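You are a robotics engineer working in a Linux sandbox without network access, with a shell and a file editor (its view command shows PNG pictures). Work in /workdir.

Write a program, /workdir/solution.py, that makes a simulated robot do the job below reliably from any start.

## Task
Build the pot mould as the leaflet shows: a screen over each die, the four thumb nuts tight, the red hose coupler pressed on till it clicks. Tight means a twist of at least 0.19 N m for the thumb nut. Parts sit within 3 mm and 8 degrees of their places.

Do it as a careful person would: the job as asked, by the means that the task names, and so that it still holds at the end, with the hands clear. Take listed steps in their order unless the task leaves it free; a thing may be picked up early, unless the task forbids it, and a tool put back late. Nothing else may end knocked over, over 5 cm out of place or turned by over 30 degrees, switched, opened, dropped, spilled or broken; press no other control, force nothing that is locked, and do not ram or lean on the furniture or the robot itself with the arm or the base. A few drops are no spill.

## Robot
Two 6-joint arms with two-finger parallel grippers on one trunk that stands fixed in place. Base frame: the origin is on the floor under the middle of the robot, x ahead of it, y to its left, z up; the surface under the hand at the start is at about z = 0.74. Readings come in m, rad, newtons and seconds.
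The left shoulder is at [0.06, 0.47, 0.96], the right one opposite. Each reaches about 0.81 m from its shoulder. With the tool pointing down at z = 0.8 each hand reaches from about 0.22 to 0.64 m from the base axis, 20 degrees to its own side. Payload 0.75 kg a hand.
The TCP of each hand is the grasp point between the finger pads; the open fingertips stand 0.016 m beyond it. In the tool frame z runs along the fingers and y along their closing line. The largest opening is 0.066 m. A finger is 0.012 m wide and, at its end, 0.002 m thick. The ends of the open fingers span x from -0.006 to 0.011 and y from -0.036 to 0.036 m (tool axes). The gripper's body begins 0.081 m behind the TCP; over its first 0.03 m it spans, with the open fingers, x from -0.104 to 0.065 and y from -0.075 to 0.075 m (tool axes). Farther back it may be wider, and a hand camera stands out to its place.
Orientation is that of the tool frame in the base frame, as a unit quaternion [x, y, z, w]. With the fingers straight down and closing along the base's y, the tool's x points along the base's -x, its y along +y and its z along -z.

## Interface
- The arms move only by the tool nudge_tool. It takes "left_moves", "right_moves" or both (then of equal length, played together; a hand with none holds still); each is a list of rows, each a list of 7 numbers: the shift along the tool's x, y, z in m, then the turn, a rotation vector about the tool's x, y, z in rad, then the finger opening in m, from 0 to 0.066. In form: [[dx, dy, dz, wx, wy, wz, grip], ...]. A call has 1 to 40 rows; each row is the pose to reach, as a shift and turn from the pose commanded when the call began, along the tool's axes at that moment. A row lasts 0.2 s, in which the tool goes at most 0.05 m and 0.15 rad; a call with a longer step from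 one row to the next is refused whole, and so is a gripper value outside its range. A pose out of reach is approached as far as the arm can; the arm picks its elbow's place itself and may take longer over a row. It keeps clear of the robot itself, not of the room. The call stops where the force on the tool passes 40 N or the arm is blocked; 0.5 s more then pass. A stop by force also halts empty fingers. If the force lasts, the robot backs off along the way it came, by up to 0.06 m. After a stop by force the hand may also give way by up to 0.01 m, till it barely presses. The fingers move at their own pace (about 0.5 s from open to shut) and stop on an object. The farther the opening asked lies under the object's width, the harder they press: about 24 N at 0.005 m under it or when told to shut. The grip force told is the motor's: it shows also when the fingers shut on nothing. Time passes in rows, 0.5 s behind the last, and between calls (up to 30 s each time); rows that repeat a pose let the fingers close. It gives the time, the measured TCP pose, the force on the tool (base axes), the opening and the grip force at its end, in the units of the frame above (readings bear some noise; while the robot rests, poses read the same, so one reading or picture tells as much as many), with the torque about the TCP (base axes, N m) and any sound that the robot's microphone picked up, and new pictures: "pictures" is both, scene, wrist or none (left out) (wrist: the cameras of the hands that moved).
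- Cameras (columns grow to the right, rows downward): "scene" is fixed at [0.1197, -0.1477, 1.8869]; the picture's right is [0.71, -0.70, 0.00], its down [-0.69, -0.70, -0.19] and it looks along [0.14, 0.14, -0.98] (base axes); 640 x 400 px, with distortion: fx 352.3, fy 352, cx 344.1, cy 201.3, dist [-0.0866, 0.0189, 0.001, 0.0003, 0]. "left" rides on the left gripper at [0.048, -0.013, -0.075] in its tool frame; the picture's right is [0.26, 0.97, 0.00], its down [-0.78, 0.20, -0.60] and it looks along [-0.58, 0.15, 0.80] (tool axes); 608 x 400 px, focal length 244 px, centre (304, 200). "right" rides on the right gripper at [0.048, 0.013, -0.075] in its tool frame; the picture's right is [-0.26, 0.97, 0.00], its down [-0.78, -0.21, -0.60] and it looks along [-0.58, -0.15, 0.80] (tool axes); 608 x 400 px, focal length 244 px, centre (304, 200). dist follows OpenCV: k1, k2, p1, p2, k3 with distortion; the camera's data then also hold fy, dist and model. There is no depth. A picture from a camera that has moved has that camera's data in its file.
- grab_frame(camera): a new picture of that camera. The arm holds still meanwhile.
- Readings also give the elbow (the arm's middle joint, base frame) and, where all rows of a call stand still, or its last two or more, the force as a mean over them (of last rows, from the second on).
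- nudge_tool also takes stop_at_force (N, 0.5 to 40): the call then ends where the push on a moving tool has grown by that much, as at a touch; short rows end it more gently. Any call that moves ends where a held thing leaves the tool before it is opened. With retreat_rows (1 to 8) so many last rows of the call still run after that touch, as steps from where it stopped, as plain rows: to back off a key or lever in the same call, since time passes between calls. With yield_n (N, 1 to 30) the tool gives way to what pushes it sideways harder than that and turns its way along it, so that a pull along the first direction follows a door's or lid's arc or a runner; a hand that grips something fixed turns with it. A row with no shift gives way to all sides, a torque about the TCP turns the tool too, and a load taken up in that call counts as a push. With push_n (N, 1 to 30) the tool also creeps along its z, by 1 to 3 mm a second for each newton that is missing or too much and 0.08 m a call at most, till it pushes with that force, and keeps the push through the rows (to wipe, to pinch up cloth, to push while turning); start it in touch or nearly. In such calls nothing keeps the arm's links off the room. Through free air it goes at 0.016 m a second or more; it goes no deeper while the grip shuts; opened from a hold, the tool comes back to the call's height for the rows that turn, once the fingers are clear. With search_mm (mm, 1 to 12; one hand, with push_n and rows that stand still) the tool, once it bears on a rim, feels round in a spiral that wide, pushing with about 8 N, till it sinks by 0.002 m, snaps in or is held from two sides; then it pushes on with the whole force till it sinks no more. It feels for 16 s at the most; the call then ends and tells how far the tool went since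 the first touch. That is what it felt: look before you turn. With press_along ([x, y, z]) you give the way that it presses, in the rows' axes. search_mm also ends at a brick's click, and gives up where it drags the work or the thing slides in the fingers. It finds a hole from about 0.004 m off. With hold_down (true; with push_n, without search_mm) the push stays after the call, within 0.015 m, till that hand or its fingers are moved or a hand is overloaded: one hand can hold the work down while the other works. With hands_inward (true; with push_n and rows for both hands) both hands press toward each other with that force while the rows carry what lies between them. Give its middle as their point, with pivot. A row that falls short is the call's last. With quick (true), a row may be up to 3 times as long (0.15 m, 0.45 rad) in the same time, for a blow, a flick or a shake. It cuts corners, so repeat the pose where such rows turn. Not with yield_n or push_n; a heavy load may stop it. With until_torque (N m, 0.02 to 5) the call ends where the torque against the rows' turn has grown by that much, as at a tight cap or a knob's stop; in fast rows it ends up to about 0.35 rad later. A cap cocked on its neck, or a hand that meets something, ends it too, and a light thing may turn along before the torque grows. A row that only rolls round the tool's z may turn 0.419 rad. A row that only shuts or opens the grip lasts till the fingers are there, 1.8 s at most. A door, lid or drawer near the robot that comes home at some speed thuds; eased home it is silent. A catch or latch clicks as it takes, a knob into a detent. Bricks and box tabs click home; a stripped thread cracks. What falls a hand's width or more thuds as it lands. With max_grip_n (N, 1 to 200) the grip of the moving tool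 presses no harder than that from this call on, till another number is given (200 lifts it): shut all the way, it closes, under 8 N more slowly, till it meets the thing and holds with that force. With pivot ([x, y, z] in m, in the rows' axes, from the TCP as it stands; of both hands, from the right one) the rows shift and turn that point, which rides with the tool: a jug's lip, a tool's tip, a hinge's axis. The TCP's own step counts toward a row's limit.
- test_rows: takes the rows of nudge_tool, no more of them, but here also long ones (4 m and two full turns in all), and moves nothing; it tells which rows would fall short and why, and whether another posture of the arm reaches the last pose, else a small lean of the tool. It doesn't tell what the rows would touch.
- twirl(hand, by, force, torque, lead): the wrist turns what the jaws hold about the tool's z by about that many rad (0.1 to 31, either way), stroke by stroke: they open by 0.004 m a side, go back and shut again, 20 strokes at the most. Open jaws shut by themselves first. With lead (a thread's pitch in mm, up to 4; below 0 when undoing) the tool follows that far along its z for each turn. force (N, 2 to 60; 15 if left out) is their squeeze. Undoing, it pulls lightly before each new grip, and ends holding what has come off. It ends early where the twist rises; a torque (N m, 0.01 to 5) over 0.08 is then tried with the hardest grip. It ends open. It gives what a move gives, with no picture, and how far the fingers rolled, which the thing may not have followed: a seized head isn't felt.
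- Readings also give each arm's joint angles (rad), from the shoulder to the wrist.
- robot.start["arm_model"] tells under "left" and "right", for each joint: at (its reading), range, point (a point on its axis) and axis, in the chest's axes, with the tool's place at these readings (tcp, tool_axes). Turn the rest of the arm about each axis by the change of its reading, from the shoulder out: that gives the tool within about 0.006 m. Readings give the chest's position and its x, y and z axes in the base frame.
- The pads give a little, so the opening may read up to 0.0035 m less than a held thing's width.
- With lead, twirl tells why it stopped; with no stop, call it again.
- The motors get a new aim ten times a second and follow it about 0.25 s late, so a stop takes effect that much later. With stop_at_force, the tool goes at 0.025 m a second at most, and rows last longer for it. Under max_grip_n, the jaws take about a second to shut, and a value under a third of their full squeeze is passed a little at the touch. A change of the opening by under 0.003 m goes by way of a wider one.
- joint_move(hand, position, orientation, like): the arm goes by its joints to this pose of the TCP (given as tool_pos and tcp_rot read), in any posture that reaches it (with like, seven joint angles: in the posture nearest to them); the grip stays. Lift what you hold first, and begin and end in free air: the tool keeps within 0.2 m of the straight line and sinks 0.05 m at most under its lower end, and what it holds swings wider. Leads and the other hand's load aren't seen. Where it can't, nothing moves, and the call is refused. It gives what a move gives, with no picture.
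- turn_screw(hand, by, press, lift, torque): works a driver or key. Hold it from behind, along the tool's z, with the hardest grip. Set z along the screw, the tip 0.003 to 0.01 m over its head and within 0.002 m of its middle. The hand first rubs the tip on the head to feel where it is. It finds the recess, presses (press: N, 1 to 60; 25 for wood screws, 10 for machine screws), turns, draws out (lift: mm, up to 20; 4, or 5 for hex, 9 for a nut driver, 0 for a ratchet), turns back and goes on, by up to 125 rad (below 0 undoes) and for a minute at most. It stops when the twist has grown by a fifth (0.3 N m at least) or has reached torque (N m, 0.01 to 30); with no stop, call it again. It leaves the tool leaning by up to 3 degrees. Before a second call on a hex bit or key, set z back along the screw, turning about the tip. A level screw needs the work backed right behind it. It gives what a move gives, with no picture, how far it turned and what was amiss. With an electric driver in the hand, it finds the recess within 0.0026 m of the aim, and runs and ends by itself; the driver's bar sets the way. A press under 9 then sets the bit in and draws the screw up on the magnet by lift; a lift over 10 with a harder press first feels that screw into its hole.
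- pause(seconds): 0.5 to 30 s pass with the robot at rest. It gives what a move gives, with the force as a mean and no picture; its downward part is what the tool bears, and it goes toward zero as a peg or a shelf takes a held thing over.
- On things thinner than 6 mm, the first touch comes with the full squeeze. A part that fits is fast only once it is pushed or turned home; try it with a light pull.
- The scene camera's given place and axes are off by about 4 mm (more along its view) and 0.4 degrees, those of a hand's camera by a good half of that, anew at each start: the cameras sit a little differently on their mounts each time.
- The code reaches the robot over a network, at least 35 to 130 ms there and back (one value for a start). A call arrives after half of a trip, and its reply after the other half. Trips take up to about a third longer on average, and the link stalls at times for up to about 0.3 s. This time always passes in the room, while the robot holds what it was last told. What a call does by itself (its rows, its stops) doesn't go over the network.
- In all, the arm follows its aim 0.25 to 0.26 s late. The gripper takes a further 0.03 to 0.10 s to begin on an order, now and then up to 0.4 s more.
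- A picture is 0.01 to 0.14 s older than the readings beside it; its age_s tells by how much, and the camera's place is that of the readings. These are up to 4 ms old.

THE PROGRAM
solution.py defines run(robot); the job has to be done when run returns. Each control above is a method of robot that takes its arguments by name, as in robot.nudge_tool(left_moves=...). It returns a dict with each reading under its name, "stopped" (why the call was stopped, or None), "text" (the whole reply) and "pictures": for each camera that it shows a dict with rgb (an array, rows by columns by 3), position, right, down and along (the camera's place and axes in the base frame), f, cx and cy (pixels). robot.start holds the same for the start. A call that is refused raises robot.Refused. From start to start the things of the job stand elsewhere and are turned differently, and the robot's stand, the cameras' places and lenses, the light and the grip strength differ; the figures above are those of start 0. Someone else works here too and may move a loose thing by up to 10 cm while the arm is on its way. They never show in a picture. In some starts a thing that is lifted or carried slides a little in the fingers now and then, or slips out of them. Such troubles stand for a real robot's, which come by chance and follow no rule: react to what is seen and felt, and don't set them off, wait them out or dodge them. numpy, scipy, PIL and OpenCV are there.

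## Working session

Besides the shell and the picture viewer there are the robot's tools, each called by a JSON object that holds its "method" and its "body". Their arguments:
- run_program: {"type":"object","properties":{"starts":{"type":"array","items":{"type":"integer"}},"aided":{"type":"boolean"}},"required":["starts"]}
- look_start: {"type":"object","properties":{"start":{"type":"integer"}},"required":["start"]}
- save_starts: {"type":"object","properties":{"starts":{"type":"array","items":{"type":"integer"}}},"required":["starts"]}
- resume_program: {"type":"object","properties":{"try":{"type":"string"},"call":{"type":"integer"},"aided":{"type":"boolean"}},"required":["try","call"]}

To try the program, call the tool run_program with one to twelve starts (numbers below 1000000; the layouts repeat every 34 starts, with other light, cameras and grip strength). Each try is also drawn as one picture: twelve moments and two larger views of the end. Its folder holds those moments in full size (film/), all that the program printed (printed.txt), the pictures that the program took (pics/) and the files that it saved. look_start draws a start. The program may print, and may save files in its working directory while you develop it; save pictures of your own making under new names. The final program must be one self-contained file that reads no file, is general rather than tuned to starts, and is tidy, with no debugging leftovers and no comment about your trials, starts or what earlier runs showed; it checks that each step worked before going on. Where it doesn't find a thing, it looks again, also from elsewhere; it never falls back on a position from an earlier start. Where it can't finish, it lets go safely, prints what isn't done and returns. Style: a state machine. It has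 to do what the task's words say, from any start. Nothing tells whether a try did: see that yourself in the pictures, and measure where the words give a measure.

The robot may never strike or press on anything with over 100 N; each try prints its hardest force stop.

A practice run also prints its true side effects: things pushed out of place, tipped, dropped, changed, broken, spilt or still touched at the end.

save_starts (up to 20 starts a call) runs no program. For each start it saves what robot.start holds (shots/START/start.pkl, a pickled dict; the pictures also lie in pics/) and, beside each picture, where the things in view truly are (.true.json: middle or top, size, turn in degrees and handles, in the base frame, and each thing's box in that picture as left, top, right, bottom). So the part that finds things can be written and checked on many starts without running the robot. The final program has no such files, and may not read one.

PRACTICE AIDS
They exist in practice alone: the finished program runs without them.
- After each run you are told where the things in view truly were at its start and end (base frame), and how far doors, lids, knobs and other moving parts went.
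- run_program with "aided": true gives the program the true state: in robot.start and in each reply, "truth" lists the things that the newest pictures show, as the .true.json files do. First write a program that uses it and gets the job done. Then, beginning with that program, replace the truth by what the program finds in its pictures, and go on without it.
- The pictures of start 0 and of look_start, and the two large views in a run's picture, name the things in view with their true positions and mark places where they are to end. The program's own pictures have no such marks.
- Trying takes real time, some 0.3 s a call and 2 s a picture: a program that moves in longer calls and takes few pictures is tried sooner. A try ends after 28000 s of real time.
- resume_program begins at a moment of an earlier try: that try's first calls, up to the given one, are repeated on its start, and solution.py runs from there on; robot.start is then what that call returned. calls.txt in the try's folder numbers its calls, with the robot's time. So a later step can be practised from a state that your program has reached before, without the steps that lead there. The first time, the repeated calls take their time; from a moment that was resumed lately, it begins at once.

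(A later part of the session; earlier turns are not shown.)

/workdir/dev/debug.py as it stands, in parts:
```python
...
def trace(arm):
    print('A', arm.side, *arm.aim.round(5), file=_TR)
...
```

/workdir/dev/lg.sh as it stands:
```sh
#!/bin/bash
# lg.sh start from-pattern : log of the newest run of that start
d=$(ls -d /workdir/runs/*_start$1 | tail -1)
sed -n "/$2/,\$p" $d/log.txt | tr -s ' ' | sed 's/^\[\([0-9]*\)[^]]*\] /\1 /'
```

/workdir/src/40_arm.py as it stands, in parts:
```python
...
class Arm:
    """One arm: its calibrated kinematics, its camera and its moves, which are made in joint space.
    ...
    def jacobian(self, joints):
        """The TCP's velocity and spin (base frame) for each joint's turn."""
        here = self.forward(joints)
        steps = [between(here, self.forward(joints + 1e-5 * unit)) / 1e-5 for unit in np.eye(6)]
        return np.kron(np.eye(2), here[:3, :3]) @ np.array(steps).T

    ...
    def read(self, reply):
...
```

View /workdir/tmp/m.png

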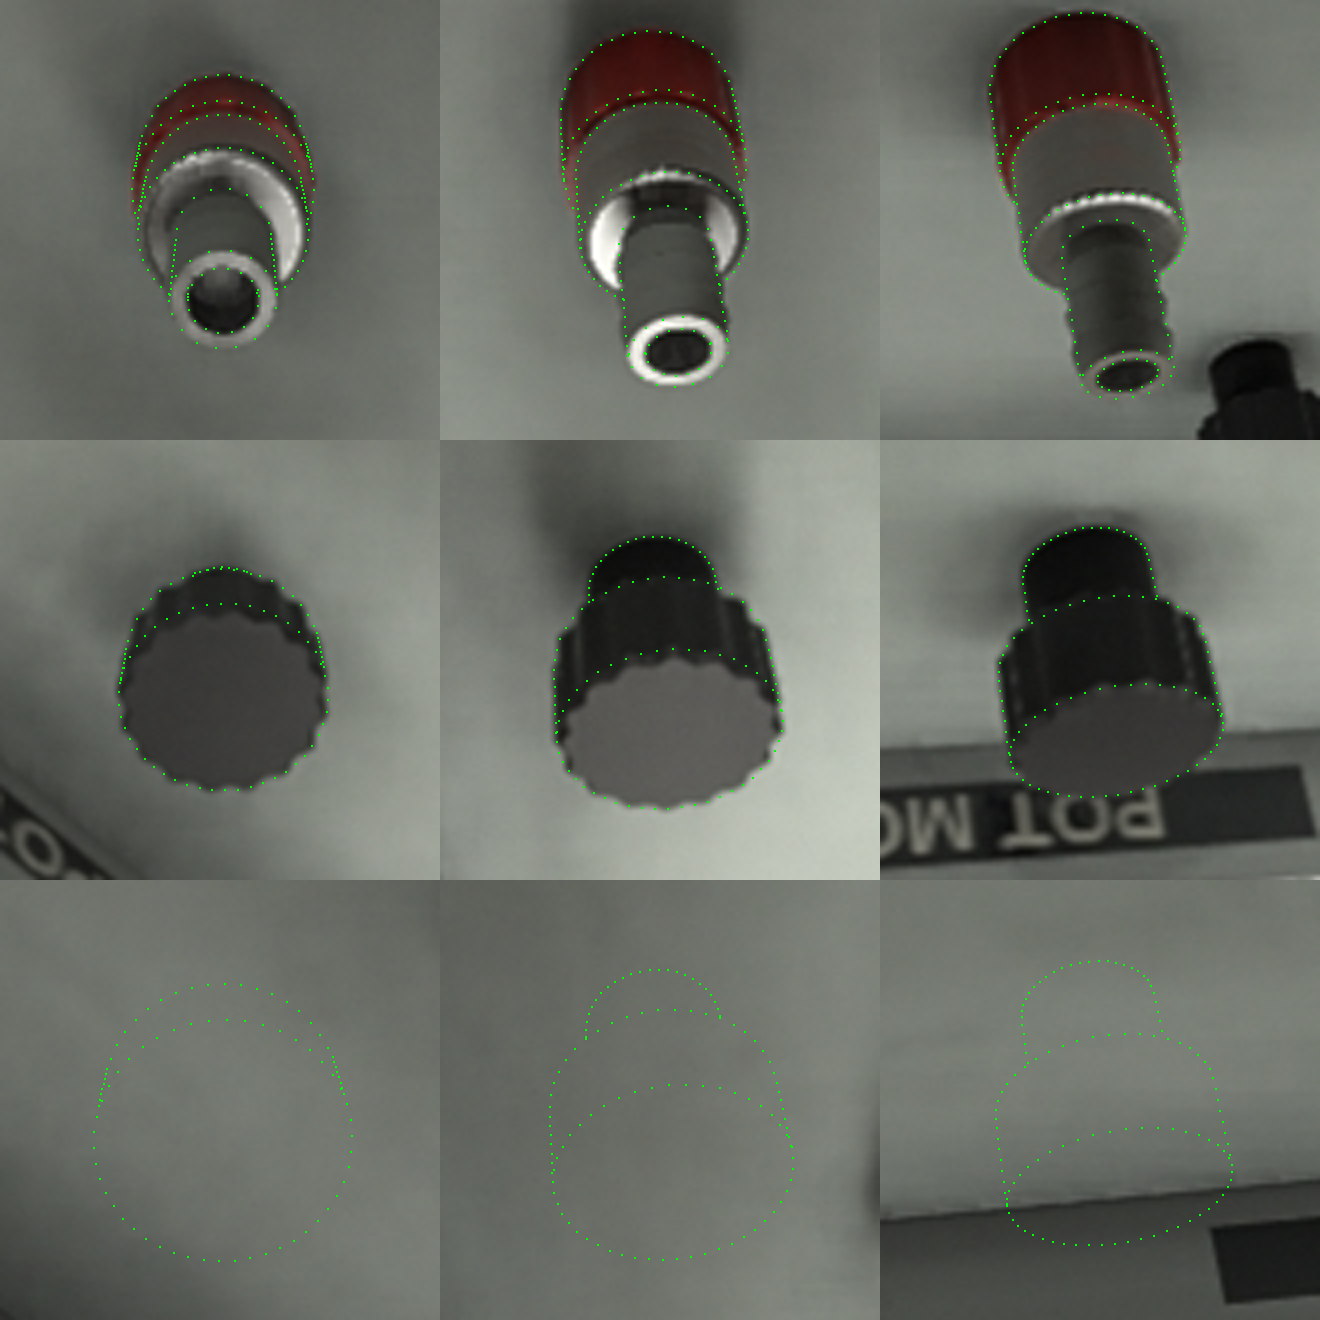

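```bash
cd /workdir && grep -i "nut" runs/017_start0/log.txt | tail -4 | cut -c1-200; ls runs/017_start0; head -c 600 runs/017_start0/calls.txt; echo; dev/lg.sh 0 XXXX; grep -E "lower|over" runs/016_start0/log.txt | tr -s ' ' | cut -c1-170; grep -h shake runs/016_start34/log.txt | awk '{print $8,$9}' | tr '\n' ';'; cat > dev/a13.py <<'E'
import glob
for f in ['00_head','10_geom','20_parts','40_arm']:exec(open(f'/workdir/src/{f}.py').read())
np.set_printoptions(linewidth=200,suppress=True,precision=3)
a=Arm.__new__(Arm);a.shoulder=np.array([.06,.47,.96])
for f in sorted(glob.glob('runs/01[4-7]*/trace.txt')):
    X=[];Y=[]
    for l in open(f):
        s=l.split()
        if s[0]=='A':aim=np.array(s[2:],float)
        else:
            v=np.array(s[2:],float);q=v[:6];X.append(aim-q);Y.append(-a.jacobian(q).T@v[6:12])
    X=np.array(X);Y=np.array(Y);ok=abs(X).max(1)<.15;X=X[ok];Y=Y[ok]
    print(f,len(X),np.array([np.polyfit(X[:,j],Y[:,j],1)[0] for j in range(6)]),np.array([np.corrcoef(X[:,j],Y[:,j])[0,1] for j in range(6)]))
    if '016_start0' in f:print(np.c_[X*1e3,Y][-16:-3].round(1))
E
python3 dev/a13.py
```

```text
[55 95s]   look v0055_r merit 0.62 shake 0.2mm 0.11deg nut9:0.02/1.00
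[88 150s]   look v0088_r merit 0.60 shake 0.2mm 0.04deg nut9:0.04/1.00 coupler13:0.29/0.88
[92 156s] {'name': 'thumb nut', 'centre': [0.33, 0.239, 0.754], 'size': [0.027, 0.027, 0.028], 'yaw': -40.0, 'tilt': 0, 'foot_top_z': [0.74, 0.768]}
[92 156s] {'name': 'thumb nut', 'centre': [0.335, 0.06, 0.754], 'size': [0.027, 0.027, 0.028], 'yaw': 40.0, 'tilt': 0, 'foot_top_z': [0.74, 0.768]}
calls.txt
d.pkl
film
film.png
log.txt
pics
printed.txt
solution.py
trace.txt
v0005_s.jpg
v0009_r.jpg
v0012_r.jpg
v0016_r.jpg
v0019_r.jpg
v0023_r.jpg
v0025_r.jpg
v0028_r.jpg
v0031_r.jpg
v0034_r.jpg
v0037_r.jpg
v0040_r.jpg
v0043_r.jpg
v0046_r.jpg
v0049_r.jpg
v0052_r.jpg
v0055_r.jpg
v0058_r.jpg
v0061_r.jpg
v0064_r.jpg
v0067_r.jpg
v0070_r.jpg
v0074_r.jpg
v0077_r.jpg
v0081_r.jpg
v0084_r.jpg
v0088_r.jpg
v0091_r.jpg
1 0.8 s joint_move
2 5.0 s nudge_tool
3 5.8 s joint_move
4 9.8 s nudge_tool
5 9.8 s grab_frame
6 24.7 s nudge_tool
7 25.5 s nudge_tool
8 25.6 s grab_frame
9 25.7 s grab_frame
10 31.1 s nudge_tool
11 31.9 s nudge_tool
12 32.0 s grab_frame
13 37.0 s nudge_tool
14 37.8 s nudge_tool
15 38.7 s nudge_tool
16 38.8 s grab_frame
17 42.0 s nudge_tool
18 42.8 s nudge_tool
19 42.9 s grab_frame
20 48.1 s nudge_tool
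21 48.9 s nudge_tool
22 49.6 s nudge_tool
23 49.9 s grab_frame
24 54.8 s nudge_tool
25 54.9 s grab_frame
26 56.8 s nudge_tool
27 57.6 s nudge_tool
28 57.7 s grab_frame
29 61.2 s nudge_tool
30 62
[42 75s] over (0.9 0.4 17.3 y15.1 l0.3) None
[43 76s] lower 12 (0.7 -2.0 16.4 y14.8 l0.7) F [-0.8 0.7 0.5] M [-0.02 -0.01 0.02] open 19.3
[44 77s] lower 8 (2.9 -3.5 16.5 y15.2 l1.4) F [-0.8 0.7 3.2] M [-0.05 -0.03 -0.01] open 19.3
[45 78s] lower 4 (3.3 -3.9 16.3 y15.0 l1.5) F [-0.5 1. 4.1] M [ 0.05 0. -0.02] open 19.3
[46 80s] lower 0 (4.7 -5.0 16.2 y15.1 l2.0) F [-2. 1.9 6.3] M [-0.02 -0.03 0.05] open 19.3
[47 82s] lower -4 (6.2 -6.8 15.0 y15.2 l2.5) F [-1.6 1.9 8. ] M [-0.03 -0.03 0.01] open 19.7
[48 84s] lower -8 (7.3 -7.7 14.4 y15.2 l2.8) F [-1.4 1.1 9. ] M [-0.02 -0.05 0.02] open 19.7
[49 87s] lower -12 (8.5 -8.8 13.3 y15.0 l3.5) F [ 0. 0.3 11.2] M [-0.04 -0.04 0.01] open 19.7
[50 90s] lower -16 (9.4 -9.5 12.6 y15.0 l3.6) F [ 0. -1.3 11.5] M [ 0.08 0.04 -0.01] open 19.7
[51 92s] lower -20 (11.0 -10.9 11.6 y15.1 l4.0) F [-1.4 -0.5 14.2] M [0.05 0.07 0.02] open 19.7
[52 95s] lower -24 (12.6 -12.5 10.4 y15.2 l4.4) F [ 2.9 -2.5 12.3] M [ 0.04 0.07 -0.01] open 19.7
0.0mm 0.01deg;0.0mm 0.02deg;0.2mm 0.06deg;0.1mm 0.05deg;0.3mm 0.06deg;0.4mm 0.08deg;0.6mm 0.10deg;0.2mm 0.06deg;0.0mm 0.00deg;0.6mm 0.09deg;0.2mm 0.05deg;0.3mm 0.08deg;0.2mm 0.10deg;0.4mm 0.03deg;0.2mm 0.08deg;0.3mm 0.10deg;0.2mm 0.12deg;0.3mm 0.09deg;0.3mm 0.12deg;0.2mm 0.12deg;0.2mm 0.09deg;0.3mm 0.15deg;runs/014_start0/trace.txt 34 [  8.843  20.783  64.72  -12.151  -5.173   1.417] [ 0.157  0.374  0.869 -0.422 -0.055  0.362]
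runs/014_start34/trace.txt 62 [ 6.115 53.905 20.823 10.557  7.69   2.535] [0.085 0.575 0.307 0.433 0.119 0.367]
runs/016_start0/trace.txt 43 [ -7.064 107.341  97.702   4.26   12.879   2.457] [-0.079  0.718  0.683  0.187  0.187  0.48 ]
[[  2.4 -46.3  -1.7   4.1 -14.9  -4.6   0.2  -0.7  -0.1   0.    0.2   0. ]
 [  2.4 -47.7   0.6  -4.1 -14.7  -0.7   0.4  -0.4   0.3   0.1   0.4  -0. ]
 [  1.   -8.9  -5.4   3.5  -6.5  -2.1  -0.    0.2  -0.1   0.   -0.1   0. ]
 [  0.9  -4.7 -12.    3.3   2.6  -1.6   0.    2.    0.9   0.    0.1  -0. ]
 [  2.8   0.7  -8.3  -4.5  -0.1   4.8  -0.2   2.5   1.2  -0.1   0.1  -0. ]
 [  2.5   5.2  -5.2  -3.2  -0.5   5.2  -0.1   3.7   1.6   0.    0.1   0. ]
 [  2.3   7.7  -3.4  -1.1   6.5   5.7  -0.2   4.9   2.4  -0.    0.3   0. ]
 [  2.   10.9   0.4  -0.3   5.7   6.2   0.1   5.7   2.9   0.    0.6   0. ]
 [  0.8  16.9  -4.3   5.5  15.7  -2.4  -0.2   7.4   4.2  -0.    1.1   0. ]
 [  0.5  19.2  -0.3   5.7  11.   -3.9   0.6   7.6   4.5   0.1   1.2  -0. ]
 [  0.3  19.9   7.9   6.2   9.   -3.3   0.8   9.2   5.1   0.2   1.1   0. ]
 [  0.2  20.6  15.1   7.8  10.   -2.6  -0.1   8.7   5.6   0.    1.8   0. ]
 [  1.  -33.3  -5.1  -0.3 -10.8   0.2  -1.1  -0.4  -0.   -0.2   0.1   0. ]]
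runs/016_start34/trace.txt 60 [23.558 32.777 58.9   -3.139 17.622  6.509] [ 0.282  0.386  0.744 -0.118  0.252  0.563]
runs/016_start68/trace.txt 204 [50.407 26.216 29.741  3.149 -3.507  7.336] [ 0.514  0.409  0.473  0.107 -0.073  0.686]
runs/017_start0/trace.txt 61 [-0.023  5.344 31.27  -6.018 13.219  0.743] [-0.001  0.172  0.491 -0.364  0.181  0.246]
runs/017_start34/trace.txt 61 [ 12.644   6.261  45.571  -3.587 -26.134   0.975] [ 0.199  0.191  0.75  -0.251 -0.296  0.413]
runs/017_start68/trace.txt 61 [-1.34   5.277 36.899 -4.004 -5.104  1.006] [-0.024  0.205  0.633 -0.293 -0.077  0.344]
```

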